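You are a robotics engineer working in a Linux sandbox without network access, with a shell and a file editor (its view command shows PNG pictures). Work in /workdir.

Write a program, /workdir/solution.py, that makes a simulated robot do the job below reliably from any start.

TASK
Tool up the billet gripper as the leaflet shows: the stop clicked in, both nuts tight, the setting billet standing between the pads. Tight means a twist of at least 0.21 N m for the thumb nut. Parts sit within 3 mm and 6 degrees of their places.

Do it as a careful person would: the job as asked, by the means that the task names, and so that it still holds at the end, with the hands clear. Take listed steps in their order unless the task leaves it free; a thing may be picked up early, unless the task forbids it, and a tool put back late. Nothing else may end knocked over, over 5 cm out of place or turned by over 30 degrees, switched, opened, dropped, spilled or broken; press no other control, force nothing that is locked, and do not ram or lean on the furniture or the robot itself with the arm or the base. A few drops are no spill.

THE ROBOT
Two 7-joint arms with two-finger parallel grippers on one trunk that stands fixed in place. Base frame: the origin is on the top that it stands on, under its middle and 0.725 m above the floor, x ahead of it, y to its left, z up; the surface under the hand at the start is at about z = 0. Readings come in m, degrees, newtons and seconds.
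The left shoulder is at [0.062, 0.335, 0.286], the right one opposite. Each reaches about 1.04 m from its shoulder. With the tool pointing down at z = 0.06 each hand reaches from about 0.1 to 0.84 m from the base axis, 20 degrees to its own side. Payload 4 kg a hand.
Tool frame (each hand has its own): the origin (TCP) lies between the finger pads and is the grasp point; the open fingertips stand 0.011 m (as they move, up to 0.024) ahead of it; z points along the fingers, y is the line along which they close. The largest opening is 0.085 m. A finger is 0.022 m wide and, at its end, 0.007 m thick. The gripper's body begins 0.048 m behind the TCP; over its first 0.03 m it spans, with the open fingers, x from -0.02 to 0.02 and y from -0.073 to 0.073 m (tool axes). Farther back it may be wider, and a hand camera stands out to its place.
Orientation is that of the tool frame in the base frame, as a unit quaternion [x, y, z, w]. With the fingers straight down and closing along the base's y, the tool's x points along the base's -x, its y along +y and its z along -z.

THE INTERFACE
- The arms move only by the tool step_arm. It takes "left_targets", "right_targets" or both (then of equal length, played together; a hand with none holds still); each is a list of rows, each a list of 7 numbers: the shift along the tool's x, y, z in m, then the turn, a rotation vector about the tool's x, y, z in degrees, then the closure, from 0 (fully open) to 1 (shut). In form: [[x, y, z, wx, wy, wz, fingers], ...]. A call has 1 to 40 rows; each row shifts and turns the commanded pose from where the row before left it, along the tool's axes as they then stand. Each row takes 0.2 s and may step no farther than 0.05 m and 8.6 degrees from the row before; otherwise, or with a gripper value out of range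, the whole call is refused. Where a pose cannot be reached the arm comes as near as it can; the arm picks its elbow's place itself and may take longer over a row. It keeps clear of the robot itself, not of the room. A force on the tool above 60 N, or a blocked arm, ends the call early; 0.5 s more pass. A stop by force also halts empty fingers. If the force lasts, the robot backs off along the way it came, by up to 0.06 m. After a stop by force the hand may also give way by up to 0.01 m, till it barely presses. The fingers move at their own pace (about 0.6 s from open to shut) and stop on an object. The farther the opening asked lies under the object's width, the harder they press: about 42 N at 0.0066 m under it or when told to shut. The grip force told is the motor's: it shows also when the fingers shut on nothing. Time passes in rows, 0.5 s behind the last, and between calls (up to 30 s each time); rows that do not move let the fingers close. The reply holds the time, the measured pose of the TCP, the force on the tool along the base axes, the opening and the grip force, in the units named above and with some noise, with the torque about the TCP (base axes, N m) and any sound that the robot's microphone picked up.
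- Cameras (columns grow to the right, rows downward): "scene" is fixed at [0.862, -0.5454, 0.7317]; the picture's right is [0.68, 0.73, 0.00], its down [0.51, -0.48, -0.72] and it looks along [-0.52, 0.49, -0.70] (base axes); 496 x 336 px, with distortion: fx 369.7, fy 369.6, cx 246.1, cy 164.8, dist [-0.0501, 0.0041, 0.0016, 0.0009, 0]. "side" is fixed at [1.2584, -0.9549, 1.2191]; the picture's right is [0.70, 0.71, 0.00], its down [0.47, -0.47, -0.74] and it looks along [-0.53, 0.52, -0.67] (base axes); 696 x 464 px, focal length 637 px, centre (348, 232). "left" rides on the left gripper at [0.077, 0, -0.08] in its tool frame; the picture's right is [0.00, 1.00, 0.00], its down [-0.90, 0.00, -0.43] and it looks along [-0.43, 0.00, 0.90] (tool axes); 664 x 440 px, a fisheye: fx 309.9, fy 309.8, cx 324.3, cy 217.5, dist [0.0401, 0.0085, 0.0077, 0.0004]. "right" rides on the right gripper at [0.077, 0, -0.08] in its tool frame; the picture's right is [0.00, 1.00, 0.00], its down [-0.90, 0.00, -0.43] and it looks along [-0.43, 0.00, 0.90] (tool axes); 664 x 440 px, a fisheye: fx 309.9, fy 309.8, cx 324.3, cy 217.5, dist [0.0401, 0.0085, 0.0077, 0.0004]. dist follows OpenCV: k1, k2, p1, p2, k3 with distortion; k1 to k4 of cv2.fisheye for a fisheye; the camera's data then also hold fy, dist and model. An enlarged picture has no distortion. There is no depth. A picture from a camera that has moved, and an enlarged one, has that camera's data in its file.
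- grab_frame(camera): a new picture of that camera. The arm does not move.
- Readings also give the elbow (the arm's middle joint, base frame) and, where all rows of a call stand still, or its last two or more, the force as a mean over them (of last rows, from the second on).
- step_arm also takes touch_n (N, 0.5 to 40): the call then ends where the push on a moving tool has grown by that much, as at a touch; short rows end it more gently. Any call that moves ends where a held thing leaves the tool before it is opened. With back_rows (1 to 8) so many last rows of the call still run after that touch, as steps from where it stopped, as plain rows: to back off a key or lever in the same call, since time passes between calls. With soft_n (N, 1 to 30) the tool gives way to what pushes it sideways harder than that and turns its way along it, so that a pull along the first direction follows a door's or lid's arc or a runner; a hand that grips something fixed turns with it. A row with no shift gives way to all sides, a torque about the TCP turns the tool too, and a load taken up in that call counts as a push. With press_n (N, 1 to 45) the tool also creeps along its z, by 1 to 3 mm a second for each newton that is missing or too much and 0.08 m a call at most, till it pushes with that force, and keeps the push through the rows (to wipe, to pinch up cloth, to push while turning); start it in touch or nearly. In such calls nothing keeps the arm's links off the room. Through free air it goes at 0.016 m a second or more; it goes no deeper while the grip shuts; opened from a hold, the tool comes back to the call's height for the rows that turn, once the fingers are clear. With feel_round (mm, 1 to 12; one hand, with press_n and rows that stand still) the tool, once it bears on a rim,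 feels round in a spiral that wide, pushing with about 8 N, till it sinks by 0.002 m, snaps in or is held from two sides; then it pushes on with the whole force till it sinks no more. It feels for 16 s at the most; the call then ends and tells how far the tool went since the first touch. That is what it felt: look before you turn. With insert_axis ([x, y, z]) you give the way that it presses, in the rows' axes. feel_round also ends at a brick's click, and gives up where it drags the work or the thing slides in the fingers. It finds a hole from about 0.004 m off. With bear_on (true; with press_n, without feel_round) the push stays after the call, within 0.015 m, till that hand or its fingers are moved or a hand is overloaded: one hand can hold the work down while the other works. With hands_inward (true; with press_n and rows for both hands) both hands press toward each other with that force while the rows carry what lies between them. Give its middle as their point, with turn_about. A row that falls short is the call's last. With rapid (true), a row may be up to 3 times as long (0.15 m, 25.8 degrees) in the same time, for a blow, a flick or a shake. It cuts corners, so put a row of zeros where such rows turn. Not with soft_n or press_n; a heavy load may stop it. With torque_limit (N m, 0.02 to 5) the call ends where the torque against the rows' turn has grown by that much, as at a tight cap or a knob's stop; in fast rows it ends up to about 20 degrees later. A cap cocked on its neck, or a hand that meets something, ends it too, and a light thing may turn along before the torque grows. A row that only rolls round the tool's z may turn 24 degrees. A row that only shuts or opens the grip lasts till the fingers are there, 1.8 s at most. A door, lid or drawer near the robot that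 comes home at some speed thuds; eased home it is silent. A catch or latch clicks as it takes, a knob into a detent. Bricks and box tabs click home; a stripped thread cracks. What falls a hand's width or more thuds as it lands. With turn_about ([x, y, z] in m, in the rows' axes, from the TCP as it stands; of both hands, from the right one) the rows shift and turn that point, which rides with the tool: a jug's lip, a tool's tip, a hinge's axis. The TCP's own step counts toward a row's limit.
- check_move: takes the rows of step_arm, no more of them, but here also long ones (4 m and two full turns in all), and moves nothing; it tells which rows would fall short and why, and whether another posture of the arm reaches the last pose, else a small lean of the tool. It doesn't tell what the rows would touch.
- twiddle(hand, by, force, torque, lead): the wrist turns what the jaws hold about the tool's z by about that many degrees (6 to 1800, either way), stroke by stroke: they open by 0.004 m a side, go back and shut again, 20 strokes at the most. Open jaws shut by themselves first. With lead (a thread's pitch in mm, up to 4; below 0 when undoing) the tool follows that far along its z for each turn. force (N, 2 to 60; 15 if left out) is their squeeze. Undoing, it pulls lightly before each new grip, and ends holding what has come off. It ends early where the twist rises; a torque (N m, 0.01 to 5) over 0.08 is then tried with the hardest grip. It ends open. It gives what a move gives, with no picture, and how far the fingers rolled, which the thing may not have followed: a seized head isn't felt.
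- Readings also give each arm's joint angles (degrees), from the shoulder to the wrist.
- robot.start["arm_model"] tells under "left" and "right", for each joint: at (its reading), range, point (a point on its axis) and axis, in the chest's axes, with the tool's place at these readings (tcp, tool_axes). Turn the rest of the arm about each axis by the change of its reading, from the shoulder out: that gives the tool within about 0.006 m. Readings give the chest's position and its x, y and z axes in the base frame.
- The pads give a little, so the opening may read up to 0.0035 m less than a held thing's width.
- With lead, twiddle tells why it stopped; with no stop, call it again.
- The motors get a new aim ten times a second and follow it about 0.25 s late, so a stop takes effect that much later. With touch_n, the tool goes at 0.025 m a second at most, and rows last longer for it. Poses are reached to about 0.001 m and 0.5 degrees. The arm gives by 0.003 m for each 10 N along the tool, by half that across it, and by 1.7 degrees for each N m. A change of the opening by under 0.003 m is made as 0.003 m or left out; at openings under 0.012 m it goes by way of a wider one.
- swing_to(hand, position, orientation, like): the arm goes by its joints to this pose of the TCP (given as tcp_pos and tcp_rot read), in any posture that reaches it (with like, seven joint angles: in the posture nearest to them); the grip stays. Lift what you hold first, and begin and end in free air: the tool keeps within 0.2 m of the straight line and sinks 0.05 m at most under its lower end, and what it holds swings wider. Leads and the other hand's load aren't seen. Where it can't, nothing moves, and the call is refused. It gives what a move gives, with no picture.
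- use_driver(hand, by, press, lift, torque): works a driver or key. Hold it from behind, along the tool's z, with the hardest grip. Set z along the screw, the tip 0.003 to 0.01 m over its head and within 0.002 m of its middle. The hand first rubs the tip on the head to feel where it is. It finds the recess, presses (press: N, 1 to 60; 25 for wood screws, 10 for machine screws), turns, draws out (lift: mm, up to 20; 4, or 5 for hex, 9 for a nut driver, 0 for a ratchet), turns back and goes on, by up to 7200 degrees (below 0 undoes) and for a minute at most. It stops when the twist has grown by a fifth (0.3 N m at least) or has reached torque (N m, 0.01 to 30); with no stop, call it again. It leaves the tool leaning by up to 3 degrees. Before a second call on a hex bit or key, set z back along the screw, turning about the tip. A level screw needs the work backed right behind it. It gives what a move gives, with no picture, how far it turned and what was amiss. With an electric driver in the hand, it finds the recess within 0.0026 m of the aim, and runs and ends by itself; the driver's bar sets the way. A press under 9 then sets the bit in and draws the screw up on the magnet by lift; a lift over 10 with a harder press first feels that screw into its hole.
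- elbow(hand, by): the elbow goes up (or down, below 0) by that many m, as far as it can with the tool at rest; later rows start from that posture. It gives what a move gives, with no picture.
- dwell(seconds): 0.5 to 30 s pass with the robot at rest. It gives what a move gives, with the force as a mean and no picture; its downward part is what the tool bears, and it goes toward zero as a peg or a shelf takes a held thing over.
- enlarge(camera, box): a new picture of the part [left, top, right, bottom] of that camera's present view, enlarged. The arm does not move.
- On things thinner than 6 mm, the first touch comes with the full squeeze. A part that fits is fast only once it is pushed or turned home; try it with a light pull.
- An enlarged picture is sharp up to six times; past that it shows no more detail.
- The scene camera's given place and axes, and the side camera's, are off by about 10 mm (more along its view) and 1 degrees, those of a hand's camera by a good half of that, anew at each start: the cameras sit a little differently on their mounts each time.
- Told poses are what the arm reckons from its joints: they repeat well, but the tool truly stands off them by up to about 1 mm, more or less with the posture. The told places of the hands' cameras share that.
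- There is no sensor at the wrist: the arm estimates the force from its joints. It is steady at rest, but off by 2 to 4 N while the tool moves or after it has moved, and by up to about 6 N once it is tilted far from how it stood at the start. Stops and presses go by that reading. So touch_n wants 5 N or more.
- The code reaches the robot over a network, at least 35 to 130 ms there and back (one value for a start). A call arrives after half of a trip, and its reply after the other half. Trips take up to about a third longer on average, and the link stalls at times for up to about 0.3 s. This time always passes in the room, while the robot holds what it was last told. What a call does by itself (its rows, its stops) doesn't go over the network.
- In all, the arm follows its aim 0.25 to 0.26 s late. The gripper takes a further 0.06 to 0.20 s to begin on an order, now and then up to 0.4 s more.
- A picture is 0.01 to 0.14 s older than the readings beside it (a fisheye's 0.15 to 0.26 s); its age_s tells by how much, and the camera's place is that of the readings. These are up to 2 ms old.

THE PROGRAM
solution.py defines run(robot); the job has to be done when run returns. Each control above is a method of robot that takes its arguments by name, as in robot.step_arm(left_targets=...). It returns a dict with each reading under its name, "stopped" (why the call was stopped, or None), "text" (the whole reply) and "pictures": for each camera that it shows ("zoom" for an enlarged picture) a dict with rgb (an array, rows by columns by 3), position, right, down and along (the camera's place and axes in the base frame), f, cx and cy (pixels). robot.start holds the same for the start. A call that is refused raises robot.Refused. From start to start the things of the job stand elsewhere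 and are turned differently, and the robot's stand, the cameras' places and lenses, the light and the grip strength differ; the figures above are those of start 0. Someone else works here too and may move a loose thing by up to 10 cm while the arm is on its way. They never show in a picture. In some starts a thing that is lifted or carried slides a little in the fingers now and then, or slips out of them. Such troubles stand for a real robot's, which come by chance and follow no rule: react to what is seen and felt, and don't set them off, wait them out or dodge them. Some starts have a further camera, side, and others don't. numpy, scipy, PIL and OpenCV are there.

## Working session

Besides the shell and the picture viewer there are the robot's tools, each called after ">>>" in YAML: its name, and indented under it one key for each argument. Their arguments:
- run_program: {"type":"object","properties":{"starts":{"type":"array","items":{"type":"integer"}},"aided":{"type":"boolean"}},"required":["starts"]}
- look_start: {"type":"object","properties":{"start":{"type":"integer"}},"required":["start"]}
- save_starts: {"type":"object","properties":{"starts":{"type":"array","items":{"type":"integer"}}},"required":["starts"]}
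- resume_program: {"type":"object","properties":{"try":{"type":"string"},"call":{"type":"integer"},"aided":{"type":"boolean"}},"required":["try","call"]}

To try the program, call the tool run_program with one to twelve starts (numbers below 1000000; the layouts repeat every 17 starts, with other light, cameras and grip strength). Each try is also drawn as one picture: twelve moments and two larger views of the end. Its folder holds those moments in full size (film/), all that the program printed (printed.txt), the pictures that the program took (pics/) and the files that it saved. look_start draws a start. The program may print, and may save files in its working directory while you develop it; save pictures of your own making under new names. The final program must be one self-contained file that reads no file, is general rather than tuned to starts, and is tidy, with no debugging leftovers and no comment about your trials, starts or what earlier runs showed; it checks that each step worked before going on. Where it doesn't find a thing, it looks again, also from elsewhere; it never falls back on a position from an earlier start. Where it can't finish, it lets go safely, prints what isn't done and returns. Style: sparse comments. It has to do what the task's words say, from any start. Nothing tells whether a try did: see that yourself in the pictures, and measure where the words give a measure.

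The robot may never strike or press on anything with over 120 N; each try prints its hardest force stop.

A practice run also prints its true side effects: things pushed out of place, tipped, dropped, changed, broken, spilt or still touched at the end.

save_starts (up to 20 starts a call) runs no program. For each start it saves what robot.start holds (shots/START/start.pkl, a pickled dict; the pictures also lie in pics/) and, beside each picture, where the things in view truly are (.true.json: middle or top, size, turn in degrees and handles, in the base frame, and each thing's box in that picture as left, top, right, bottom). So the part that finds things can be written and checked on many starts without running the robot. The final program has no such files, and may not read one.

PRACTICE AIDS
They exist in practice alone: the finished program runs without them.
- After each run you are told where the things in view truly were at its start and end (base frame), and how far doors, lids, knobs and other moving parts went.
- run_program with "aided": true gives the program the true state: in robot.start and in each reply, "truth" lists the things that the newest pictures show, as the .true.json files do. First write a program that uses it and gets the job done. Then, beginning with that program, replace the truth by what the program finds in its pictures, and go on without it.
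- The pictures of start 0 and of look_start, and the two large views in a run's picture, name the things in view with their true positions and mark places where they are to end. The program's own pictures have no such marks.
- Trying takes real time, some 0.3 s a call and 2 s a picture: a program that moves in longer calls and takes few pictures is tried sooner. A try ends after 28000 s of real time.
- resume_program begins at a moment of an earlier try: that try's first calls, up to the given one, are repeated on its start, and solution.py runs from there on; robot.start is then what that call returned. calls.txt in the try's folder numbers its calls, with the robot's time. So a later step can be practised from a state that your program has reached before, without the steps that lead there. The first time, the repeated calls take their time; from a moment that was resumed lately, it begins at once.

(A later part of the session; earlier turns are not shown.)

```bash
cd /workdir; sed -n 561,1060p solution.py
```

```text
        found.append((value, shifted(T, (grid[row + n, column + n] - near) * [1, 1, 0])))
    best = [f for i, f in enumerate(found) if f[0] >= max(found[i - 1][0], found[(i + 1) % len(found)][0])]
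    return [T for _, T in sorted(best, key=lambda f: -f[0])[:3]]


class Strange:
    """The edges of one colour in a view that no known thing explains, sorted into eight directions."""

    def __init__(self, view, colour, bench):
        self.view, self.known = view, bench.screens()
        dx, dy = (cv2.Sobel(view.tones, -1, *order) for order in ((1, 0), (0, 1)))
        edges = cv2.Canny((16 * dx).astype(np.int16), (16 * dy).astype(np.int16), 19, 38, L2gradient=True)
        for shape, T in self.known:
            points = apply(T, shape.points[shape.edges_seen(apply(inv(T), view.eye))])
            for uv in view.project(points[view.sees(points, self.known, -0.3 * MM)]):
                cv2.circle(edges, uv.round().astype(int).tolist(), 2, 0, -1)
        self.edges = (edges > 0) & (cv2.dilate(view.colour(colour), np.ones((5, 5))) > 0.5)
        rays = view.rays()[self.edges]
        ground = view.eye + rays * view.eye[2] / np.maximum(-rays[:, 2:], 0.1)
        clutter = [view.jaws] + bench.solids(bench.body, *bench.parts)
        self.edges[self.edges] = bench.on_top(ground, 0.01) & ~view.hidden(ground, clutter, 4 * MM)
        doubled = np.arctan2(2 * (dx * dy).sum(2), (dx ** 2 - dy ** 2).sum(2))
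        self.distances = np.float32([distance_transform_edt(~self.edges | (np.cos(doubled - k * np.pi / 4) < 0.7)) for k in range(8)])

    def cells(self, points):
        return self.view.project(points).round().astype(int) @ [1, self.view.size[0]]

    def density(self, points, size):
        blurred = cv2.GaussianBlur(np.float32(self.edges), (0, 0), size * self.view.scale(self.view.eye * [1, 1, 0]))
        return blurred.take(self.cells(points), mode='clip')

    def outline(self, shape, T, count):
        """Some visible edge points of a shape, their cells in the distance maps, and the lengths they stand for."""
        index = shape.edges_seen(apply(inv(T), self.view.eye))
        some = index[np.linspace(0, len(index) - 1, count).astype(int)]
        points = apply(T, shape.points[some])
        du, dv = (self.view.project(points + 1e-4 * shape.tangents[some] @ T[:3, :3].T) - self.view.project(points)).T
        direction = np.round(np.arctan2(-du, dv) * 8 / np.pi).astype(int) % 8
        return points, self.cells(points) + direction * self.edges.size, np.hypot(du, dv) * len(index)

    def match(self, kind, attitudes, centres):
        """How well the kind's edges fit, for each attitude and each centre."""
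        near = centres.mean(0)
        closeness = np.exp(-0.5 * (self.distances / float((MM + 0.05 * kind.size) * self.view.scale(near))) ** 2) - 0.3
        shifts = (self.cells(centres) - self.cells(near))[:, None]
        outlines = (self.outline(kind.shape, pose(near) @ attitude, 60) for attitude in attitudes)
        return np.array([closeness.take(shifts + cells, mode='clip') @ lengths for _, cells, lengths in outlines])

    def hits(self, shape, T):
        points, cells, _ = self.outline(shape, T, 200)
        return self.distances.take(cells[self.view.sees(points, self.known, -0.3 * MM)]) < 1.5


def best_views(views, point, blockers):
    return sorted((v for v in views if v.sees(point[None], blockers)[0]), key=lambda v: -v.scale(point))[:4]


def fit_part(kind, guess, views, doubt, blockers):
    T, score = track(kind.shape, guess, views, (4, 3, 2, 1.2, 0.7), doubt, pose(Thing(kind, guess).centre), blockers)
    return T, score * ramp(coloured_share(Thing(kind, T), views, blockers) or 0, 0.1, 0.5)


def coloured_share(thing, views, blockers=()):
    """The share of a thing's visible inside that has its colour, or None if it is out of sight."""
    solid = thing.kind.bulk.solids[0]
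    points = apply(thing.T, np.vstack([solid.mean(0) + k * (solid - solid.mean(0)) for k in (0.3, 0.55, 0.8)]))
    values = [value for v in views
              for value in lookup(v.colour(thing.kind.colour), v.project(points)[None])[0][v.sees(points, blockers, 2 * MM)]]
    return np.mean(values) if len(values) > 0.6 * len(points) else None


ON_BENCH = np.array([20 * MM, 20 * MM, 0.3 * MM, 0.02 * DEG, 0.02 * DEG, 20 * DEG])


class Bench:
    """Where everything stands, as far as the pictures tell."""

    def __init__(self):
        self.body, self.leaflet, self.tray = Thing(BODY), Thing(LEAFLET), Thing(TRAY)
        self.stand = Thing(STAND, np.eye(4))
        self.parts = [Thing(kind) for kind in (FINGER, FINGER, PAD, PAD, BILLET, STOP, NUT, NUT)]
        self.low, self.high = np.array([-0.1, -0.6]), np.array([1.1, 0.6])
        self.wall = None

    def things(self, *without):
        every = [self.stand, self.body, self.leaflet, self.tray] + self.parts
        return [t for t in every if t.T is not None and t not in without]

    def solids(self, *without):
        return [(t.kind.bulk, t.T) for t in self.things(*without)]

    def screens(self, *without):
        return [(t.kind.shape if t in self.parts or t is self.body else t.kind.bulk, t.T) for t in self.things(*without)]

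    @staticmethod
    def grid(height):
        return plane_grid((0.5, 0), 0.62, 5 * MM, height)

    def on_top(self, points, margin=0.0):
        return ((points[..., :2] >= self.low + margin) & (points[..., :2] <= self.high - margin)).all(-1)

    def colour_maps(self, views, colour, height, things=()):
        grid = self.grid(height)
        return grid, np.array([view.evidence(colour, grid, things) for view in views])

    def find_body(self, views):
        """Finds the body and, with it, how the camera sits on its mount."""
        grid, maps = self.colour_maps(views, 'grey', BODY.middle)
        mean = maps.sum(0) / np.maximum(np.abs(maps).sum(0), 2)
        guesses = match_rectangles(mean, grid, [(-0.135, 0.135, -0.065, 0.065, -0.6), (-0.105, 0.105, -0.033, 0.033, 1)],
                                   np.arange(0, 180, 4), 3)
        lens, best = views[0].lens, (0.0, None, np.eye(4))
        for guess, along in product(guesses, (0, 10, -10, 20, -20)):
            lens.mount = pose(UP * along * MM)
            T, score = track(BODY.shape, guess, views, (9, 7, 5, 4, 3, 2, 1.5), ON_BENCH, lens_doubt=spread(8, 0.7))
            best = max(best, (score, T, lens.mount), key=lambda b: b[0])
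            if score > 0.65:
                break
        lens.mount = best[2]
        self.body.T = best[1] if best[0] > 0.45 else None
        return self.body.T is not None

    def find_surroundings(self, views):
        grid, maps = self.colour_maps(views, 'bench', 0)
        bare = cv2.morphologyEx((maps.max(0) > 0.5).astype(np.uint8), cv2.MORPH_OPEN, np.ones((3, 3), np.uint8))
        labels = cv2.connectedComponents(bare)[1]
        top = grid[labels == np.bincount(labels[bare > 0]).argmax()][:, :2]
        self.low, self.high = np.percentile(top, [0.2, 99.8], axis=0)
        on_top = self.on_top(grid)
        covered = np.where(maps.max(0) > 0.5, -1, maps.min(0) < -0.5) * on_top
        guesses = match_rectangles(covered, grid, [(-0.25, 0.25, -0.14, -0.03, -1), (-0.21, 0.21, -0.097, 0.05, 1)],
                                   np.arange(0, 360, 3), 4)
        fits = [track(LEAFLET.shape, T @ pose((x, 0, 0)), views, (16, 12, 8, 5, 3), ON_BENCH * [1, 1, 2, 10, 10, 1])
                for T in guesses for x in (-0.03, 0, 0.03)]
        T, score = best_fit(fits)
        if score > 0.3:
            self.leaflet.T = T
            axis = np.abs(T[:2, 1]).argmax()
            self.wall = (axis, self.high[axis])
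        grid, maps = self.colour_maps(views, 'red', 0.02)
        red = (maps.sum(0) > 0.9) & on_top
        if red.sum() > 300:
            self.tray.T = match_rectangles(np.sign(maps.sum(0)) * on_top, grid, [(-0.095, 0.095, -0.095, 0.095, 1)], [0], 1)[0]

    def identify(self, part, views, near, radius, rests):
        """The best fitting resting pose of a part near a place, and its score."""
        kind, blockers = part.kind, self.screens(part)
        views = best_views(views, near + UP * kind.middle, blockers)
        if not views:
            return None, 0.0
        guesses = [T for i in rests for T in match_outline(kind, kind.rest(i), views, near, radius, self.things(part))]
        T, score = best_fit(fit_part(kind, guess, views, ON_BENCH, blockers) for guess in guesses)
        if kind.period and score > 0.3:
            guesses = [nudged(T, np.r_[0, 0, 0, UP * yaw * DEG]) for yaw in (0, 8, -8, 18, -18)]
            return best_fit(fit_part(kind, guess, views, ON_BENCH, blockers) for guess in guesses)
        return T, score

    def spots(self, kind, views):
        """Places on the bench where the kind's colour shows and no known thing stands."""
        grid, maps = self.colour_maps(views, kind.colour, kind.middle, self.things())
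        mean = cv2.GaussianBlur(maps.sum(0) / (np.abs(maps).sum(0) + 0.5), (0, 0), 1.2)
        standing_out = (mean - cv2.GaussianBlur(mean, (0, 0), 8)) * (mean > 0) * self.on_top(grid, 0.025)
        standing_out[norm(grid - self.body.centre, axis=2) > 0.58] = 0
        return [grid[r, c] * [1, 1, 0] for value, r, c in peaks(standing_out, 10, 8) if value > 0.5]

    def missing(self):
        return [part for part in self.parts if part.T is None]

    def loose(self, kind=None):
        return [part for part in self.parts if kind in (None, part.kind) and part.T is not None and not part.mounted]

    def forget_moved(self, views):
        for part in self.loose():
            share = coloured_share(part, [v for v in views if norm(v.eye - part.centre) < 0.35], self.solids(part))
            if share is not None and share < 0.2:
                part.lose()

    def find_parts(self, views, fallen=False, least=0.5):
        for kind in dict.fromkeys(p.kind for p in self.missing()):
            missing = [p for p in self.missing() if p.kind is kind]
            rests = range(len(kind.downs) if fallen else 1)
            fits = [self.identify(missing[0], views, spot, 0.03, rests) for spot in self.spots(kind, views)]
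            for T, score in sorted(fits, key=lambda fit: -fit[1]):
                if missing and score > least and all(norm(t.centre - Thing(kind, T).centre) > 0.025 for t in self.things()):
                    missing.pop().T = T

    def could_rest(self, kind, T):
        points = apply(T, kind.shape.probes)
        gaps = np.min([shape.distance(apply(inv(S), points)) for shape, S in self.screens()] + [points[:, 2]], axis=0)
        on_bench = points[:, 2].min() > -4 * MM and self.on_top(points).all()
        return on_bench and gaps.min() < 5 * MM and np.mean(gaps < -3 * MM) < 0.15

    def find_stray(self, part, views):
        """Looks for a part that lies on or leans against other things, in any attitude."""
        kind, screens = part.kind, self.screens()
        points = np.vstack([self.grid(z)[::2, ::2].reshape(-1, 3) for z in np.arange(0.012, 0.18, 0.015)])
        room = np.min([shape.distance(apply(inv(T), points)) for shape, T in self.solids()], axis=0)
        points = points[self.on_top(points, 0.03) & (room > 4 * MM) & (np.minimum(room, points[:, 2]) < kind.size)]
        strange = {view: Strange(view, kind.colour, self) for view in views}
        seen = np.array([view.sees(points, self.solids()) & (norm(points - view.eye, axis=1) < 0.5) for view in views])
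        merit = (seen * np.sqrt([s.density(points, kind.size / 2) for s in strange.values()])).sum(0) / (seen.sum(0) + 1)
        best = (None, 0.55)
        for _ in range(30):
            near = points[merit.argmax()]
            chosen = best_views(views, near, screens)
            if merit.max() > 0.08 and len(chosen) > 1 and best[1] < 0.7:
                attitudes = kind.attitudes()
                centres = np.vstack([plane_grid(near, 0.8 * kind.size, 0.1 * kind.size, near[2] + dz).reshape(-1, 3)
                                     for dz in np.arange(-24, 25, 8) * MM])
                scores = sum(strange[view].match(kind, attitudes, centres) for view in chosen)
                fits = [(pose(centres[scores[i].argmax()]) @ attitudes[i], 0) for i in np.argsort(-scores.max(1))[:16]]
                for _ in range(2):
                    fits = sorted((fit_part(kind, T, chosen, spread(10, 15), screens) for T, _ in fits), key=lambda fit: -fit[1])[:5]
                fits = [(T, np.sqrt(score * np.concatenate([strange[view].hits(kind.shape, T) for view in chosen]).mean()))
                        for T, score in fits if score > 0.4 and self.could_rest(kind, T)]
                best = best_fit([best] + fits)
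            merit[norm((points - near) * [1, 1, 0.6], axis=1) < kind.size] = 0
        part.T = best[0]


# ---------------------------------------------------------------- the arms

class Setback(Exception):
    """A step has not worked."""


UPPER_ARM, FOREARM, HAND = 0.4208, 0.3143, 0.3095
JOINT_LOW = np.array([-175, -126, -175, 12, -170, 8, -171])
JOINT_HIGH = np.array([175, 126, 175, 145, 170, 117, 171])
SWIVELS = np.array([0, -15, 15, -30, 30, -50, 50])


def rotations(axes, *angles):
    return Rotation.from_euler(axes, np.column_stack(angles)).as_matrix()


def pointing_down(x, y, z, yaw):
    return pose((x, y, z)) @ turn('z', yaw) @ turn('y', 180)


def rows_between(start, target, step, closure):
    distance, angle = apart(start, target)
    count = int(np.clip(np.ceil(max(distance / step, angle / 4)), 1, 40))
    shift, twist = np.split(offset(start, target) / count, 2)
    rows, R = [], start[:3, :3]
    for _ in range(count):
        rows.append(np.r_[shift @ R, twist @ R / DEG, closure].tolist())
        R = Rotation.from_rotvec(twist).as_matrix() @ R
    return rows


class Arm:
    def __init__(self, robot, side):
        self.robot, self.side, self.sign = robot, side, 1 if side == 'left' else -1
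        self.base = np.array([0.06, 0.33 * self.sign, 0.2858])
        self.senses = np.array([-self.sign, 1, self.sign, 1, self.sign, 1, self.sign])
        self.closure, self.heard = 0.0, ''
        self.read(robot.start)

    def read(self, reply):
        position, rotation, joints, self.width = (
            reply[f'{self.side}_{name}'] for name in ('tcp_pos', 'tcp_rot', 'joint angles', 'gripper_width'))
        self.T, self.joints = pose(position, Rotation.from_quat(rotation).as_matrix()), np.array(joints)
        self.heard += str(reply.get('heard') or '')
        return reply

    def forward(self, joints):
        """Points along the links, and the tool's pose, for each row of joint angles."""
        a = (np.atleast_2d(joints) * self.senses * DEG).T
        upper = rotations('ZYZ', *a[:3])
        lower = upper @ rotations('Y', a[3])
        tool = lower @ rotations('ZYZ', a[4], a[5], a[6] + np.pi)
        shoulder = self.base + self.sign * 0.0118 * rotations('Z', a[0])[..., 1]
        elbow = shoulder + upper @ [0, -0.0064 * self.sign, UPPER_ARM]
        wrist = elbow + lower @ [0, -0.0064 * self.sign, FOREARM]
        links = np.concatenate([np.linspace(shoulder, elbow, 8)[3:], np.linspace(elbow, wrist, 6)[1:]])
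        return links.swapaxes(0, 1), [pose(p + HAND * R[:, 2], R) for p, R in zip(wrist, tool)]

    def inverse(self, T):
        """Joint angles for a pose, one row for each swivel of the elbow; a straight elbow if it is too far."""
        lateral = np.zeros((len(SWIVELS), 3))
        for _ in range(3):
            reach = T[:3, 3] - HAND * T[:3, 2] - self.base - lateral
            length, along = norm(reach, axis=1, keepdims=True), unit(reach)
            level = unit(np.cross(UP, along))
            outward = np.cos(SWIVELS * DEG)[:, None] * np.cross(along, level) + np.sin(SWIVELS * DEG)[:, None] * level
            cosine = np.clip((UPPER_ARM ** 2 + length ** 2 - FOREARM ** 2) / (2 * UPPER_ARM * length), -1, 1)
            upper, hinge = cosine * along + np.sqrt(1 - cosine ** 2) * outward, np.cross(outward, along)
            lean = np.where((upper * along)[:, :2].sum(1) < 0, -1, 1)
            pan, lift = np.arctan2(lean * upper[:, 1], lean * upper[:, 0]), lean * np.arccos(np.clip(upper[:, 2], -1, 1))
            shoulder = rotations('ZY', pan, lift)
            lateral = self.sign * (0.0118 * shoulder[..., 1] - 0.0128 * hinge)
        roll = np.arctan2(-(hinge * shoulder[..., 0]).sum(1), (hinge * shoulder[..., 1]).sum(1))
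        bend = np.arccos(np.clip((length[:, 0] ** 2 - UPPER_ARM ** 2 - FOREARM ** 2) / (2 * UPPER_ARM * FOREARM), -1, 1))
        M = (shoulder @ rotations('ZY', roll, bend)).swapaxes(1, 2) @ (T @ turn('z', 180))[:3, :3]
        wrist = np.arctan2(M[:, 1, 2], M[:, 0, 2]), np.arccos(np.clip(M[:, 2, 2], -1, 1)), np.arctan2(M[:, 2, 1], -M[:, 2, 0])
        return np.column_stack([pan, lift, roll, bend, *wrist]) * self.senses / DEG

    def step(self, rows, **options):
        return self.read(self.robot.step_arm(**{f'{self.side}_targets': rows}, **options))['stopped']

    def move(self, target, speed=0.12, **options):
        """Goes straight to a pose. Returns why it stopped short, or None."""
        return self.step(rows_between(self.T, target, 0.2 * speed, self.closure), **options)

    def stay(self, count=1, **options):
        return self.step([[0.0] * 6 + [self.closure]] * count, **options)

    def set_opening(self, width):
        self.closure = float(np.clip(1 - width / 0.085, 0, 1))
        self.stay()

    def rest(self):
        self.read(self.robot.dwell(seconds=0.5))

    def swing(self, T, joints, halvings=3):
        try:
            reply = self.robot.swing_to(hand=self.side, position=T[:3, 3].tolist(), like=joints.tolist(),
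                                        orientation=Rotation.from_matrix(T[:3, :3]).as_quat().tolist())
        except self.robot.Refused as refusal:
            if not halvings:
                raise Setback(f'the arm would not swing: {refusal}')
            middle = (self.joints + joints) / 2
            self.swing(self.forward(middle)[1][0], middle, halvings - 1)
            self.swing(T, joints, halvings - 1)
        else:
            if self.read(reply)['stopped']:
                raise Setback(f"a swing was stopped: {reply['stopped']}")


@dataclass(eq=False)
class Hand:
    """The gripper at some opening, with what it carries and what it may come near."""
    width: float
    load: tuple = None
    ignores: tuple = ()

    def solids(self, T):
        own = [(jaws_shape(round(self.width / MM)), T), (WRIST, T)]
        return own + [(self.load[0], T @ self.load[1])] if self.load else own


WALL = Shape([box(-20, 3000, -3000, 3000, -500, 3000)], spacing=10.0)
NEXT_STATIONS = Shape([box(-330, 0, 560 * s, 1100 * s, 0, 275) for s in SIDES], spacing=30 * MM)
LINK_RADIUS, MARGIN = 0.055, 0.022


class Pilot:
    """Chooses postures and ways for an arm that keep clear of the room and of the other arm."""

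    def __init__(self, arm, other, bench):
        self.arm, self.other, self.bench = arm, other, bench

    def obstacles(self, ignores=()):
        solids = self.bench.solids(*ignores) + Hand(self.other.width).solids(self.other.T)
        if self.bench.wall:
            axis, place = self.bench.wall
            foot = self.bench.body.T[:3, 3].copy()
            foot[axis] = place
            solids += [(shape, pose(foot) @ turn('z', 90 * axis)) for shape in (WALL, NEXT_STATIONS)]
        return solids

    def hand_gap(self, hand, T):
        return min(shape.gap(S, *obstacle) for obstacle in self.obstacles(hand.ignores) for shape, S in hand.solids(T))

    @staticmethod
    def height(hand, T):
        return min(apply(S, shape.corners)[:, 2].min() for shape, S in hand.solids(T))

    def link_gaps(self, joints):
        links = self.arm.forward(joints)[0]
        flat = links.reshape(-1, 3)
        gaps = [shape.distance(apply(inv(T), flat)) for shape, T in self.obstacles(self.bench.parts)]
        gaps.append(norm(flat[:, None] - self.other.forward(self.other.joints)[0], axis=2).min(1) - LINK_RADIUS)
        return np.min(gaps + [flat[:, 2] - 0.08], axis=0).reshape(len(links), -1).min(1) - LINK_RADIUS

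    def posture(self, *poses):
        """Joint angles at poses that are joined by straight moves, and how awkward they are."""
        joints = np.array([self.arm.inverse(T) for T in poses])
        margin = np.minimum(joints - JOINT_LOW, JOINT_HIGH - joints).min((0, 2))
        fit = (margin > 3) & (np.abs(joints - joints[0]).max((0, 2)) < 70)
        if not fit.any():
            return None, np.inf
        gaps = self.link_gaps(joints.reshape(-1, 7)).reshape(len(poses), -1).min(0)
        cost = np.where(fit & (gaps > 0.02), np.abs(SWIVELS) / 30 + ramp(margin, 15, 3) + 2 * ramp(gaps, 0.06, 0.02), np.inf)
        return joints[:, cost.argmin()] if cost.min() < np.inf else None, cost.min()

    def at_height(self, joints, height):
        """A posture like the given one with the tool at another height, and drawn in if it has to be."""
        T = self.arm.forward(joints)[1][0]
        for inward in (0, 0.1, 0.2, 0.3, -0.2):
            options = self.arm.inverse(shifted(T, np.r_[inward * (self.arm.base - T[:3, 3])[:2], height - T[2, 3]]))
            options[:, 6] = np.clip(joints[6] + (options[:, 6] - joints[6] + 180) % 360 - 180, -170, 170)
            options = options[((options > JOINT_LOW + 2) & (options < JOINT_HIGH - 2)).all(1)]
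            if len(options):
                return options[np.abs(options - joints).sum(1).argmin()]
        return None

    def clearance(self, joints, hand):
        T = self.arm.forward(joints)[1][0]
        return min(self.link_gaps(joints)[0], self.hand_gap(hand, T), self.height(hand, T))

    def connect(self, nodes, hand, margin):
        """The vias of the shortest free way from the first node to the second; a load is carried low."""
        heights = np.array([T[2, 3] for T in self.arm.forward(nodes)[1]])
        cost = 15 + norm((nodes[:, None] - nodes) * [1, 2, 1, 2, 1, 1, 0.3], axis=2)
        cost += 800 * np.maximum(heights - heights[:2].max(), 0) * bool(hand.load)
        room = np.array([self.clearance(joints, hand) for joints in nodes])
        needed = np.r_[np.minimum(margin, 0.8 * room[:2] - (MARGIN - margin)), np.full(len(nodes) - 2, margin)]
        cost[:, 2:][:, room[2:] < margin] = np.inf

        @lru_cache(maxsize=None)
        def free(a, b):
            count = 3 + int(np.abs((nodes[b] - nodes[a]) / [3, 3, 3, 3, 5, 5, 12]).max())
            between = np.linspace(nodes[a], nodes[b], count)[1:-1]
            return all(self.clearance(q, hand) >= min(needed[[a, b]]) for i in (1, 0, 2) for q in between[i::3])

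        while (before := dijkstra(cost, indices=0, return_predecessors=True)[1])[1] >= 0:
            path = [1]
            while path[0]:
                path.insert(0, before[path[0]])
            blocked = next((leg for leg in zip(path, path[1:]) if not free(*leg)), None)
            if blocked is None:
                return nodes[path[1:-1]]
            cost[blocked] = np.inf
        return None

    def route(self, goal, hand):
        """Postures on the way to a goal between which the arm can swing freely."""
        over = [self.at_height(joints, z) for joints in np.linspace(self.arm.joints, goal, 7 if hand.load else 3)
                for z in (0.13, 0.16, 0.19, 0.23, 0.28, 0.35, 0.42)]
        nodes = np.array([self.arm.joints, goal] + [joints for joints in over if joints is not None])
        scatter = np.random.default_rng(0).normal(size=(80, 7)) * [15, 10, 15, 10, 20, 15, 30]
        more = np.vstack([nodes, np.clip(np.resize(nodes, scatter.shape) + scatter, JOINT_LOW + 3, JOINT_HIGH - 3)])
        for choice, margin in ((nodes, MARGIN), (nodes, MARGIN - 6 * MM), (more, MARGIN - 6 * MM), (more, MARGIN - 12 * MM)):
            vias = self.connect(choice, hand, margin)
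            if vias is not None:
                return vias
        raise Setback('there is no free way for the arm')

    def travel(self, T, joints=None, hand=None):
        if joints is None:
            found = self.posture(T)[0]
            if found is None:
                raise Setback('a pose is out of reach')
            joints = found[0]
        for via in self.route(joints, hand or Hand(self.arm.width)):
            self.arm.swing(self.arm.forward(via)[1][0], via)
        self.arm.swing(T, joints)


# ---------------------------------------------------------------- choosing grips

PLAY = 11 * MM    # by how much the jaws open beyond a part


@dataclass(eq=False)
class Grip:
    tool: np.ndarray      # in the part's frame
    middle: np.ndarray
    width: float
    cost: float

    @property
    def opening(self):
        return min(self.width + PLAY, 0.085)


@dataclass(eq=False)
class Approach:
    """The tool's pose at a part, and the poses in free air from which it goes there straight, empty and loaded."""
    part: np.ndarray
    tool: np.ndarray
    empty: np.ndarray
    loaded: np.ndarray
    joints: np.ndarray    # at these three poses
    grip: Grip
    cost: float


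@lru_cache(maxsize=None)
def grips_for(kind, purpose):
    grips = []
    rolls, shifts = (0, 180) if kind.period == 360 else (0,), (0, 6, -6) if purpose == MAKESHIFT else (0,)
    for (rank, (middle, axis, width, depth, use)), roll, shift in product(enumerate(kind.holds), rolls, shifts):
        middle, y, z = np.array(middle) * MM, np.array(axis), np.array(X) if axis == Z else -UP
        for lean in range(-180, 180, 15) if kind.period or axis != Z else (0,):
            tool = pose(middle, np.c_[np.cross(y, z), y, z]) @ turn('y', lean) @ turn('z', roll)
            tool = tool @ pose((shift * MM, 0, depth * MM - fingertip(width * MM)))
            grip = Grip(tool, middle, width * MM, use + 0.1 * rank + 0.3 * abs(shift))
            if max(use, MOVING * (abs(lean) > 30)) <= purpose and all(
                    shape.gap(T, kind.shape, np.eye(4)) > 2 * MM for shape, T in Hand(grip.opening).solids(tool)):
                grips.append(grip)
    return grips


def crooked_grips(kind, T):
    """Grips across a part at any angle, which are good enough for dragging it."""
    for yaw, lean, shift in product(range(0, 360, 10), (0, 20, -20, 40, -40, 52, -52, 60, -60), (0, 8, -8)):
        tool = pointing_down(*apply(T, kind.centre), yaw) @ turn('y', lean)
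```

```bash
cd /workdir; sed -n 1061,1400p solution.py
```

```text
        across = apply(inv(tool) @ T, kind.shape.corners)[:, 1]
        width = np.ptp(across)
        if width < 0.078:
            tool = tool @ pose((shift * MM, across.min() + width / 2, 5 * MM - fingertip(width)))
            yield Grip(inv(T) @ tool, kind.centre, width, 0.3 * abs(shift))


def lean_of(tool):
    return np.arccos(np.clip(-tool[2, 2], -1, 1)) / DEG


def cheapest(approaches):
    return min(filter(None, approaches), key=lambda a: a.cost, default=None)


def above_support(grip, kind, part, clearance):
    """The grip, raised until the hand clears what the part lies on at this pose. None if it then misses the part."""
    tool = part @ grip.tool
    if lean_of(tool) > 62:
        return None
    support = apply(part, kind.shape.corners)[:, 2].min()
    lift = max(0, support + clearance - min(Pilot.height(Hand(width), tool) for width in (grip.width, grip.opening)))
    tool = shifted(tool, UP * lift)
    x, _, z = apply(inv(tool), apply(part, grip.middle) + UP * min(lift, 3 * MM))
    if abs(x) < 11 * MM and z < fingertip(grip.width):
        return replace(grip, tool=inv(part) @ tool, cost=grip.cost + 100 * lift)
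    return None


class Planner:
    """Finds a grip with which a part can be mounted, or else set down so that it then can be."""

    def __init__(self, pilot, part, seat):
        self.pilot, self.bench, self.part, self.kind, self.seat = pilot, pilot.bench, part, part.kind, seat
        self.mountings = {}

    def hands(self, grip):
        return Hand(grip.opening, None, (self.part,)), Hand(grip.width, (self.kind.bulk, inv(grip.tool)), (self.part,))

    def at_seat(self, grip):
        key = grip.tool.round(4).tobytes()
        if key not in self.mountings:
            self.mountings[key] = cheapest(self._at_seat(grip))
        return self.mountings[key]

    def _at_seat(self, grip):
        target, (empty, loaded) = self.seat.target(self.bench.body), self.hands(grip)
        for part, side in product([target @ twin for twin in self.kind.twins() if twin[2, 2] > 0], SIDES):
            tool = shifted(part, UP * self.seat.proud) @ grip.tool
            beside = shifted(part @ grip.tool, UP * (self.seat.entry + 0.035) + side * 0.05 * tool[:3, 1])
            away = tool @ pose(-UP * 0.07)
            joints, cost = self.pilot.posture(tool, away, beside)
            if joints is not None:
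                low, high = self.pilot.hand_gap(empty, tool), self.pilot.hand_gap(loaded, beside)
                cost += 3 * ramp(high, 0.025, 0.005) + 3 * ramp(low, 0.003, 0) + abs(joints[0, 6]) / 150
                if low > 0 and high > 5 * MM:
                    yield Approach(part, tool, away, beside, joints, grip, cost)

    def way_out(self, hand, tool, direction, least):
        """The first pose in free air along a line from the tool's, and the gaps on the way."""
        gaps = []
        for distance in np.arange(0, 0.2, 0.015):
            T = shifted(tool, direction * distance)
            gaps.append(self.pilot.hand_gap(hand, T))
            if distance >= least and gaps[-1] > 0.02 or hand.load is None and gaps[-1] < 0:
                break
        return T, gaps

    def at_part(self, part, grip):
        tool, (empty, loaded) = part @ grip.tool, self.hands(grip)
        if self.pilot.posture(tool)[0] is None:
            return None
        away, gaps = self.way_out(empty, tool, -tool[:3, 2], 0.07)
        if min(gaps) < 1.5 * MM:
            return None
        lifted, room = self.way_out(loaded, tool, UP, 0.04)
        joints, cost = self.pilot.posture(tool, away, lifted)
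        cost += grip.cost + (lean_of(tool) / 25) ** 2 + 4 * ramp(min(gaps), 0.012, 0) ** 2 + 5 * (min(room) < 0)
        return None if joints is None else Approach(part, tool, away, lifted, joints, grip, cost + abs(joints[0, 6]) / 200)

    def ranked(self, poses, grips):
        found = []
        for T, grip in product(poses, grips):
            fitted = above_support(grip, self.kind, T, 2.5 * MM)
            pick = fitted and self.at_part(T, fitted)
            failures = pick and sum(within(pick.tool, failed, 20, 25) for failed in self.part.failed)
            if pick and failures < 3:
                found.append(replace(pick, cost=pick.cost + 3 * failures))
        return sorted(found, key=lambda pick: pick.cost)

    def picks(self, T, purpose):
        return self.ranked([T @ twin for twin in self.kind.twins()], grips_for(self.kind, purpose))

    def direct(self, T):
        best = None
        for pick in self.picks(T, MOUNTING):
            if best is None or pick.cost + 0.5 < best.cost:
                mounting = self.at_seat(pick.grip)
                best = cheapest([best, mounting and replace(pick, cost=pick.cost + mounting.cost)])
        return best

    def openness(self, places):
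        """How free and how handy for the arm places on the bench are."""
        low, high = (np.min([shape.distance(apply(inv(T), places + UP * z))
                             for shape, T in self.pilot.obstacles((self.part,))], axis=0) for z in (0.01, 0.25))
        stretch = np.maximum(np.abs(norm((places - self.pilot.arm.base)[:, :2], axis=1) - 0.48) - 0.08, 0)
        return np.minimum(low, 0.1) + np.minimum(high, 0.15) - 0.3 * stretch

    @cached_property
    def free_spots(self):
        grid = plane_grid((0.55, 0), 0.36, 0.02, 0)
        merit = self.openness(grid.reshape(-1, 3)).reshape(grid.shape[:2])
        merit -= 0.05 * norm(grid - self.part.centre, axis=2) + ~self.bench.on_top(grid, 0.12)
        return [grid[row, column] for _, row, column in peaks(merit, 3, 4)]

    def put_downs(self, grip, regrips):
        rests = [self.kind.rest(i) for i, down in enumerate(self.kind.downs) if down[1] == regrips]
        for spot, rest in product(self.free_spots, rests):
            fitted = above_support(grip, self.kind, rest, 0.5 * MM)
            puts = [self.at_part(pose(spot) @ turn('z', yaw) @ rest, fitted) for yaw in range(0, 360, 30) if fitted]
            yield from sorted(filter(None, puts), key=lambda put: put.cost)

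    def transfers(self, picks, regrips):
        """The cheapest pick and put-down for each of some resting poses, cheapest first."""
        options = ((self.at_part(pick.part, put.grip), put) for pick in picks for put in islice(self.put_downs(pick.grip, regrips), 12))
        best = {}
        for pick, put in sorted(islice(filter(all, options), 60), key=lambda option: option[0].cost + option[1].cost):
            best.setdefault(put.part.tobytes(), (pick, put))
        return best.values()

    def plan(self, T, detour=True):
        """The pick, and the put-down that has to follow it or None. None if there is no way."""
        regrips = self.kind.regrips(T)
        direct = self.direct(T)
        if direct and (regrips == 0 or direct.cost < 8):
            return direct, None
        for purpose, goals in [(MOVING, regrips + detour)] + [(MAKESHIFT, 3)] * (detour and not direct):
            picks = self.picks(T, purpose) if goals else []
            for goal in range(goals):
                for pick, put in self.transfers(picks, goal):
                    if self.plan(put.part, False):
                        return pick, put
        return direct and (direct, None)

    def drags(self):
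        """Picks with shifts along the bench that bring the part into the open, each with its merit."""
        place = self.part.centre * [1, 1, 0]
        for pick in self.ranked([self.part.T], crooked_grips(self.kind, self.part.T))[:6]:
            empty, loaded = self.hands(pick.grip)
            least = min(0, self.pilot.hand_gap(loaded, pick.tool)) - MM
            for yaw in range(0, 360, 30):
                for shift in np.outer(np.arange(0.01, 0.13, 0.01), turn('z', yaw)[:3, 0]):
                    tool = shifted(pick.tool, shift)
                    if (self.pilot.hand_gap(empty, tool) < 0 or self.pilot.hand_gap(loaded, tool) < least
                            or self.pilot.posture(pick.tool, tool)[0] is None):
                        break
                    before, after = self.openness(np.array([place, place + shift]))
                    if after > before + 0.01 and self.bench.on_top(place + shift, 0.04):
                        yield after - 0.004 * pick.cost, pick, shift


# ---------------------------------------------------------------- the job

SURVEY = ((0.2, 0.12, 0), (0.56, -0.1, 270), (0.27, -0.1, 270), (0.2, 0.12, 180), (0.27, -0.1, 90), (0.56, -0.1, 90))
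FURTHER = ((0.62, -0.2, 0), (0.42, -0.25, 300), (0.42, 0.05, 30), (0.3, 0.2, 270), (0.4, -0.2, 180), (0.6, -0.1, 160))
SEARCH_HEIGHT = 0.25
CLOSE_UP = [150, 35, 500, 385]
FINE = (4, 2.5, 1.5, 1, 0.6, 0.4)
IN_JAWS = np.array([5 * MM, MM, MM, 0.03 * DEG, 0.03 * DEG, 0.2 * DEG])
IN_SEAT = np.array([MM, MM, MM, 0.03 * DEG, 0.03 * DEG, 2 * DEG])
PROBES = np.array([(0, 0), (0, 0), (0.6, 0), (-0.6, 0), (0, 0.6), (0, -0.6), (1.2, 0), (-1.2, 0), (1.9, 0), (-1.9, 0)]) * MM
NUT_WIDTH, PITCH = 29 * MM, 1.25
TIGHT, FIRM = 0.21, 0.45    # N m: the twist that a nut must bear, and the one it is given if the grip allows


class Job:
    def __init__(self, robot):
        self.robot, self.bench, self.seats = robot, Bench(), leaflet_order()
        self.arm, self.idle = Arm(robot, 'right'), Arm(robot, 'left')
        self.pilot = Pilot(self.arm, self.idle, self.bench)
        self.lens = Lens(np.eye(4), bench_tint([robot.start['pictures']['right']]))
        self.load = self.grip = self.held = None
        self.doubts = []

    def look(self, close=False):
        self.arm.rest()
        if close:
            picture = self.robot.enlarge(camera='right', box=CLOSE_UP)['pictures']['zoom']
        else:
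            picture = self.robot.grab_frame(camera='right')['pictures']['right']
        return View(picture, self.lens, self.arm.T, self.arm.width)

    def look_from(self, poses, close=False):
        for T in poses:
            try:
                self.pilot.travel(T)
            except Setback as setback:
                continue
            yield self.look(close)

    def lookouts(self, point, distance):
        """Up to four free poses from which the hand camera sees a point from different sides."""
        poses = []
        for yaw in (0, 90, 180, 270):
            for back, inward, more in product((0, 0.06, 0.12), (0, 0.15, 0.3, -0.4), (10, 35, -15)):
                x, y, _ = point + inward * (self.arm.base - point)
                T = pointing_down(x, y, point[2] + distance + back, yaw + more)
                joints = self.pilot.posture(T)[0]
                if joints is not None and self.pilot.hand_gap(Hand(self.arm.width), T) > 0.025:
                    poses.append((joints[0, 6] * -np.sign(self.arm.joints[6]), T))
                    break
        return [T for _, T in sorted(poses, key=lambda entry: entry[0])]

    def park_idle_arm(self, x, y, z, yaw):
        T = pointing_down(x, y, z, yaw)
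        self.idle.swing(T, self.idle.inverse(T)[0])

    def survey(self):
        for arm, height in ((self.idle, 0.38), (self.arm, 0.35)):
            arm.move(shifted(arm.T, UP * max(0, height - arm.T[2, 3])))
        self.park_idle_arm(0.45, 0.27, 0.42, 20)
        views = []
        for x, y, yaw in SURVEY + FURTHER:
            T = pointing_down(x, y, 0.33, yaw)
            self.arm.swing(T, self.arm.inverse(T)[0])
            views.append(self.look())
            if len(views) >= len(SURVEY) and self.bench.find_body(views):
                break
        else:
            raise Setback('the gripper body was not found')
        self.bench.find_surroundings(views)
        if self.bench.wall and self.bench.wall[0] == 0:
            self.park_idle_arm(0.33, 0.6, 0.45, 60)
        body = self.bench.body
        close_ups = list(self.look_from(self.lookouts(body.centre, 0.15), close=True))
        body.T, score = track(BODY.shape, body.T, views + close_ups, FINE, ON_BENCH / 4, lens_doubt=spread(2, 0.3))
        self.bench.find_parts(views)
        further = self.look_from(pointing_down(x, y, 0.33, yaw) for x, y, yaw in FURTHER)
        while self.bench.missing() and (view := next(further, None)):
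            views.append(view)
            self.bench.find_parts(views)

    def search(self):
        """Looks for the missing parts: where they were lost, then on the body, then all over the bench."""
        bench, views = self.bench, []
        places = [p.lost_at for p in bench.missing() if p.lost_at is not None] + [bench.body.T[:3, 3]]
        self.arm.set_opening(0.085)
        poses = [T for place in places for T in self.lookouts(place, SEARCH_HEIGHT)]
        for view in self.look_from(poses + [pointing_down(x, y, 0.33, yaw) for x, y, yaw in SURVEY + FURTHER]):
            views.append(view)
            if len(views) >= 3:
                bench.forget_moved(views)
                bench.find_parts(views, fallen=True, least=0.7 if len(views) < 10 else 0.5)
            if len(views) % 4 == 0:
                for part in bench.missing():
                    bench.find_stray(part, views)
            if not bench.missing():
                break
        for part in bench.parts:
            part.lost_at = None

    def carrying(self):
        return Hand(self.grip.width, (self.load.kind.bulk, self.held), (self.load,))

    def holds_load(self):
        return self.load is not None and -7 * MM < self.arm.width - self.grip.width < 3 * MM

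    def check_load(self):
        if not self.holds_load():
            raise Setback(f'the {self.load.kind.name} is not in the jaws')
        self.load.T = self.arm.T @ self.held

    def confirm(self, part, pick):
        """Looks at a part from close by. True if it stands as the pick expects."""
        kind, views, screens = part.kind, [self.look(), self.look(close=True)], self.bench.screens(part)
        doubt = ON_BENCH * [1, 1, 0.5, 1, 1, 1 if kind.period or abs(pick.part[2, 2]) < 0.99 else 1e-3]
        T, score = track(kind.shape, pick.part, views[1:], FINE, doubt, blockers=screens)
        if score < 0.7:
            leaning, fit = track(kind.shape, T, views[1:], FINE, spread(1.5, 4), pose(part.centre), screens)
            fits = [(T, score + 0.03), (leaning, fit - 0.1)]
            guess = self.bench.identify(part, views, part.centre * [1, 1, 0], 0.03, range(len(kind.downs)))[0]
            if guess is not None:
                fits.append(track(kind.shape, guess, views[1:], FINE, doubt, blockers=screens))
            T, score = best_fit(fits)
        if score > 0.45:
            part.T = T
        else:
            part.lose()
        self.bench.forget_moved(views[:1])
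        return part.T is not None and within(part.T, pick.part, 5, 8)

    def approach(self, pick):
        self.arm.set_opening(pick.grip.opening)
        self.pilot.travel(pick.empty, pick.joints[1])

    def close_on(self, part, tool):
        arm = self.arm
        part.failed.append(tool)
        if not arm.move(tool @ pose(-UP * 0.05), touch_n=10):
            arm.move(tool, 0.025, touch_n=8)
        if not within(arm.T, tool, 4.5, 3):
            raise Setback(f'the hand did not get down to the {part.kind.name}')
        arm.set_opening(0)
        arm.stay(2)

    def pick_up(self, part, pick):
        arm, tool, held = self.arm, part.T @ pick.grip.tool, inv(pick.grip.tool)
        self.close_on(part, tool)
        self.load, self.grip = part, pick.grip
        self.held = nudged(held, offset(held, inv(arm.T) @ part.T) * [1, 0, 1, 0, 1, 0])
        self.check_load()
        stuck = arm.move(shifted(arm.T, (pick.loaded - pick.tool)[:3, 3]), 0.025, touch_n=20)
        if stuck and self.holds_load():
            arm.move(tool, 0.025, touch_n=8)
            self.release()
            raise Setback(f'the {part.kind.name} does not come free')
        part.failed.pop()
        self.check_load()

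    def measure_load(self, view):
        """Finds how the part sits in the jaws, also if it has slid or turned in them."""
        kind, tool, screens = self.load.kind, self.arm.T, self.bench.screens(self.load)
        pads = tool @ pose(UP * (fingertip(self.grip.width) - 0.01))

        def fit(x, z, lean, turning):
            guess = pads @ pose((x * MM, 0, z * MM)) @ turn('y', lean) @ inv(pads) @ tool @ self.held
            doubt = IN_JAWS * [1, 1, 1, 1, 200 if turning else 1, 1 if kind.period else 0.01]
            T, score = track(kind.shape, guess, [view], FINE, doubt, pads, screens)
            return T, score - 0.06 * turning - 0.002 * (abs(x) + abs(z) + abs(lean))

        T, score = best_fit(fit(0, 0, 0, turning) for turning in (False, True))
        if score < 0.7:
            slides = product((0, 6, -6), (0, 5, 10, 15, -5), (0, 12, -12))
            T, score = best_fit(fit(x, z, lean, turning) for x, z, lean in slides for turning in {lean != 0, True})
        if score < 0.3:
            raise Setback(f'the {kind.name} cannot be made out in the jaws')
        self.held, self.load.T = inv(tool) @ T, T

    def release(self):
        self.arm.set_opening(self.grip.opening)
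```

```bash
cd /workdir; sed -n 1401,1800p solution.py
```

```text
        self.load = None

    def withdraw(self, distance):
        self.arm.move(self.arm.T @ pose(-UP * distance), 0.08)

    def put_down(self, put):
        self.pilot.travel(put.loaded, put.joints[2], self.carrying())
        self.check_load()
        with suppress(Setback):
            self.measure_load(self.look(close=True))
        tool = put.part @ inv(self.held)
        if not self.arm.move(shifted(tool, UP * 5 * MM), 0.025, touch_n=8):
            self.arm.move(shifted(self.arm.T, -UP * 6 * MM), 0.006, touch_n=5)
        self.check_load()
        self.load.T = shifted(put.part, (self.load.T - put.part)[:3, 3] * [1, 1, 0])
        self.release()
        self.withdraw(apart(put.tool, put.empty)[0])

    def drag_clear(self, wanted):
        """Drags a part that cannot be picked up into the open, or else a loose part next to it."""
        def distance(part):
            return norm(part.centre - wanted.centre)

        for part in sorted(self.bench.loose(), key=distance):
            drags = list(Planner(self.pilot, part, None).drags()) if distance(part) < 0.09 else []
            if drags:
                _, pick, shift = max(drags, key=lambda drag: drag[0])
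                self.approach(pick)
                self.close_on(part, pick.tool)
                self.arm.move(shifted(self.arm.T, shift + UP * 2 * MM), 0.025, touch_n=12)
                part.T = shifted(part.T, (self.arm.T - pick.tool)[:3, 3])
                self.arm.set_opening(pick.grip.opening)
                self.clear_hand()
                part.lose()
                return
        raise Setback(f'the {wanted.kind.name} cannot be gripped')

    def fetch(self, seat):
        """Gets a part for the seat into the jaws, in a grip that it can be mounted with."""
        for _ in range(12):
            if not self.bench.loose(seat.kind) or any(p.lost_at is not None for p in self.bench.missing()):
                self.search()
            loose = self.bench.loose(seat.kind)
            if not loose:
                raise Setback(f'no {seat.kind.name} can be found')
            plans = [(part, *plan) for part in loose if (plan := Planner(self.pilot, part, seat).plan(part.T))]
            if not plans:
                self.drag_clear(loose[0])
                continue
            part, pick, put = min(plans, key=lambda plan: plan[1].cost + 10 * (plan[2] is not None))
            self.approach(pick)
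            if self.confirm(part, pick) and all(p.lost_at is None for p in self.bench.parts):
                self.pick_up(part, pick)
                if put is None:
                    return
                self.put_down(put)
        raise Setback(f'no good grip on the {seat.kind.name} was reached')

    def measure_body(self, view):
        """Finds the body as the arm's present posture shows it."""
        body = self.bench.body
        T, score = track(BODY.shape, body.T, [view], FINE[1:], spread(0.5, 0.02), blockers=self.bench.screens(body))
        if score > 0.4:
            change = T @ inv(body.T)
            for thing in [body] + [p for p in self.bench.parts if p.mounted]:
                thing.T = change @ thing.T

    def measure_mounted(self, seat, view):
        """Finds a part in its seat, or standing proud of it. True if it is there."""
        part, target = seat.part, seat.target(self.bench.body)
        doubt = IN_SEAT * ([1] if part.kind.period else [0.1, 0.1, 3, 1, 1, 1e-3])

        def fit(height):
            return track(part.kind.shape, shifted(target, UP * height), [view], FINE[1:], doubt, blockers=self.bench.screens(part))

        T, score = fit(0)
        if score < 0.7:
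            T, score = best_fit(map(fit, np.arange(0, seat.entry, 2.5 * MM)))
        if score > 0.45:
            part.T = T
        return score > 0.45

    def bring_load(self, point, speed, **options):
        stopped = self.arm.move(shifted(self.arm.T, point - self.load.T[:3, 3]), speed, **options)
        self.check_load()
        return stopped

    def insert(self, seat):
        """Lines the held part up with its seat and lowers it in, feeling round if it lands on the rim."""
        part, arm = self.load, self.arm
        mounting = Planner(self.pilot, part, seat).at_seat(self.grip)
        if mounting is None:
            raise Setback(f'the seat of the {seat.kind.name} cannot be reached')
        twin = inv(seat.target(self.bench.body)) @ mounting.part
        self.pilot.travel(mounting.loaded, mounting.joints[2], self.carrying())
        self.check_load()
        view = self.look(close=True)
        self.measure_load(view)
        self.measure_body(view)
        if seat.holder:
            self.measure_mounted(seat.holder, view)
        target = seat.target(self.bench.body) @ twin
        for attempt, probe in enumerate(PROBES):
            if self.pilot.hand_gap(Hand(self.grip.width, None, (part,)), shifted(target, UP * seat.proud) @ inv(self.held)) < -2 * MM:
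                raise Setback(f'the {seat.kind.name} has slid too far in the jaws')
            goal = target[:3, 3] + np.r_[arm.T[:2, :2] @ probe, 0]
            if attempt == 0 or apart(part.T, target)[1] > 0.8:
                arm.move(shifted(target, UP * (seat.entry + (0.02 if attempt else 0.032))) @ inv(self.held), 0.06)
                self.check_load()
            for _ in range(2):
                self.bring_load(goal + UP * (seat.entry + 10 * MM), 0.025, touch_n=8)
                self.bring_load(goal + UP * (seat.entry + 2.5 * MM), 0.012, touch_n=6)
                if norm((part.T[:3, 3] - goal)[:2]) < 0.35 * MM:
                    break
            for force in (6, 10):
                self.bring_load(part.T[:3, 3] * [1, 1, 0] + UP * (goal[2] - 1.5 * MM), 0.008, touch_n=force)
                if not seat.proud + MM < part.T[2, 3] - goal[2] < seat.entry - 1.5 * MM:
                    break
            self.measure_load(self.look(close=True))
            if part.T[2, 3] - goal[2] < seat.proud + 2 * MM:
                seat.take(part, part.T @ inv(twin))
                self.release()
                return
            self.bring_load(part.T[:3, 3] * [1, 1, 0] + UP * (goal[2] + seat.entry + 15 * MM), 0.03)
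            self.measure_load(self.look(close=True))
        raise Setback(f'the {seat.kind.name} does not go into its seat')

    def inspect(self, seat):
        """Looks at a mounted part, from other sides too if need be. Returns how far it stands above its place."""
        body, seen = self.bench.body, False
        lookouts = self.lookouts((body.T @ seat.place)[:3, 3], 0.12 + seat.entry)
        for view in chain([self.look(close=True)], self.look_from(lookouts, close=True)):
            self.measure_body(view)
            if self.measure_mounted(seat, view):
                error, seen = offset(body.T @ seat.place, seat.part.T), True
                if norm(error[:2]) < 2.5 * MM and norm(error[3:]) < 5 * DEG:
                    return error[2]
        part = seat.vacate()
        if not seen:
            part.lose()
        raise Setback(f'the {seat.kind.name} is not in its place')

    def centre_over(self, seat, height):
        x, y, z = seat.target(self.bench.body)[:3, 3]
        yaw = np.arctan2(-self.arm.T[0, 1], self.arm.T[1, 1]) / DEG
        if self.arm.move(pointing_down(x, y, z + height, yaw), 0.025, touch_n=12):
            raise Setback(f'the hand met something over the {seat.kind.name}')

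    def stand_over(self, seat):
        point = seat.target(self.bench.body)[:3, 3]
        if norm((self.arm.T[:3, 3] - point)[:2]) > 0.04:
            poses = [pointing_down(*point + UP * 0.1, yaw) for yaw in (90, 180, 270)]
            self.pilot.travel(min(poses, key=lambda T: self.pilot.posture(T)[1]))

    def click_in(self, seat):
        """Presses the end stop home with the shut jaws."""
        arm = self.arm
        for force in (28, 40):
            if 'snap' not in arm.heard:
                self.stand_over(seat)
                arm.set_opening(0)
                self.centre_over(seat, STOP.height + fingertip(0) + 12 * MM)
                arm.move(shifted(arm.T, -UP * 14 * MM), 0.01, touch_n=6)
                arm.stay(10, press_n=force)
                self.withdraw(0.05)
        arm.set_opening(0.05)
        if self.inspect(seat) > (2 if 'snap' in arm.heard else 0.7) * MM:
            arm.heard = ''
            raise Setback('the end stop has not clicked in')

    def twist(self, degrees, torque, squeeze):
        """Turns the nut. Returns how far the jaws rolled, and whether the torque was reached."""
        reply = self.arm.read(self.robot.twiddle(hand='right', by=degrees, lead=PITCH, torque=torque, force=squeeze))
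        return reply['fingers rolled'], 'torque' in (reply['stopped'] or '')

    def tighten(self, seat, height):
        self.arm.set_opening(NUT_WIDTH + PLAY)
        self.stand_over(seat)
        self.centre_over(seat, fingertip(NUT_WIDTH) + height + NUT.height + 10 * MM)
        for _ in range(5):
            self.centre_over(seat, fingertip(NUT_WIDTH) + max(7.5 * MM, height + 3 * MM))
            rolled, tight = self.twist(800, TIGHT, 15)
            height = max(0.0, height - rolled / 360 * PITCH * MM)
            if tight:
                break
        for _ in range(3):
            tight |= self.twist(30, FIRM, 60)[1]
        self.withdraw(0.06)
        if self.inspect(seat) > (2 if tight else 1.2) * MM:
            raise Setback('the thumb nut is not down on the finger')
        if not tight:
            self.doubts.append('a thumb nut is down, but the jaws slipped before it was tight')

    def mount(self, seat):
        if seat.part is None:
            self.fetch(seat)
            self.arm.heard = ''
            self.insert(seat)
            self.withdraw(0.07)
        height = self.inspect(seat)
        if seat.kind is STOP:
            self.click_in(seat)
        elif seat.kind is NUT:
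            self.tighten(seat, height)
        elif height > 2.5 * MM:
            seat.vacate()
            raise Setback(f'the {seat.kind.name} is not right down')
        seat.done = True

    def rise(self, hand, direction):
        for distance in np.arange(0, 0.16, 0.02):
            T = shifted(self.arm.T, direction * distance)
            if min(self.pilot.hand_gap(hand, T), self.pilot.height(hand, T) - 0.03) > 0.025:
                break
        self.arm.move(T, 0.06)

    def clear_hand(self):
        self.rise(Hand(self.arm.width), -self.arm.T[:3, 2])
        high = self.pilot.at_height(self.arm.joints, SEARCH_HEIGHT)
        if high is not None and self.arm.T[2, 3] < SEARCH_HEIGHT - 0.02:
            with suppress(Setback):
                self.arm.swing(self.arm.forward(high)[1][0], high)

    def recover(self, seat):
        """Empties the hand safely and gets it into free air."""
        arm, load = self.arm, self.load
        arm.rest()
        if self.holds_load():
            self.rise(self.carrying(), UP)
            planner, grip = Planner(self.pilot, load, seat), replace(self.grip, tool=inv(self.held))
            for put in islice(chain(*(planner.put_downs(grip, regrips) for regrips in range(3))), 1):
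                with suppress(Setback):
                    self.put_down(put)
        if self.holds_load():
            arm.move(shifted(arm.T, -UP * arm.T[2, 3]), 0.025, touch_n=7)
        if self.load:
            load.T, target = arm.T @ self.held, seat.target(self.bench.body)
            self.release()
            if norm((load.T - target)[:2, 3]) < 0.015:
                seat.take(load, target)
            else:
                load.lose()
        self.clear_hand()

    def persist(self, seat):
        for tries_left in reversed(range(10)):
            try:
                return self.mount(seat)
            except (Setback, self.robot.Refused) as setback:
                self.recover(seat)
                if not tries_left:
                    raise

    def work(self):
        self.survey()
        for seat in self.seats:
            self.persist(seat)
        self.clear_hand()


def run(robot):
    job = Job(robot)
    try:
        job.work()
    except (Setback, robot.Refused) as setback:
        print(f'Stopped: {setback}. Not done:', ', '.join(seat.kind.name for seat in job.seats if not seat.done))
    else:
        print('The gripper is tooled up', *job.doubts, sep='; ')
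```

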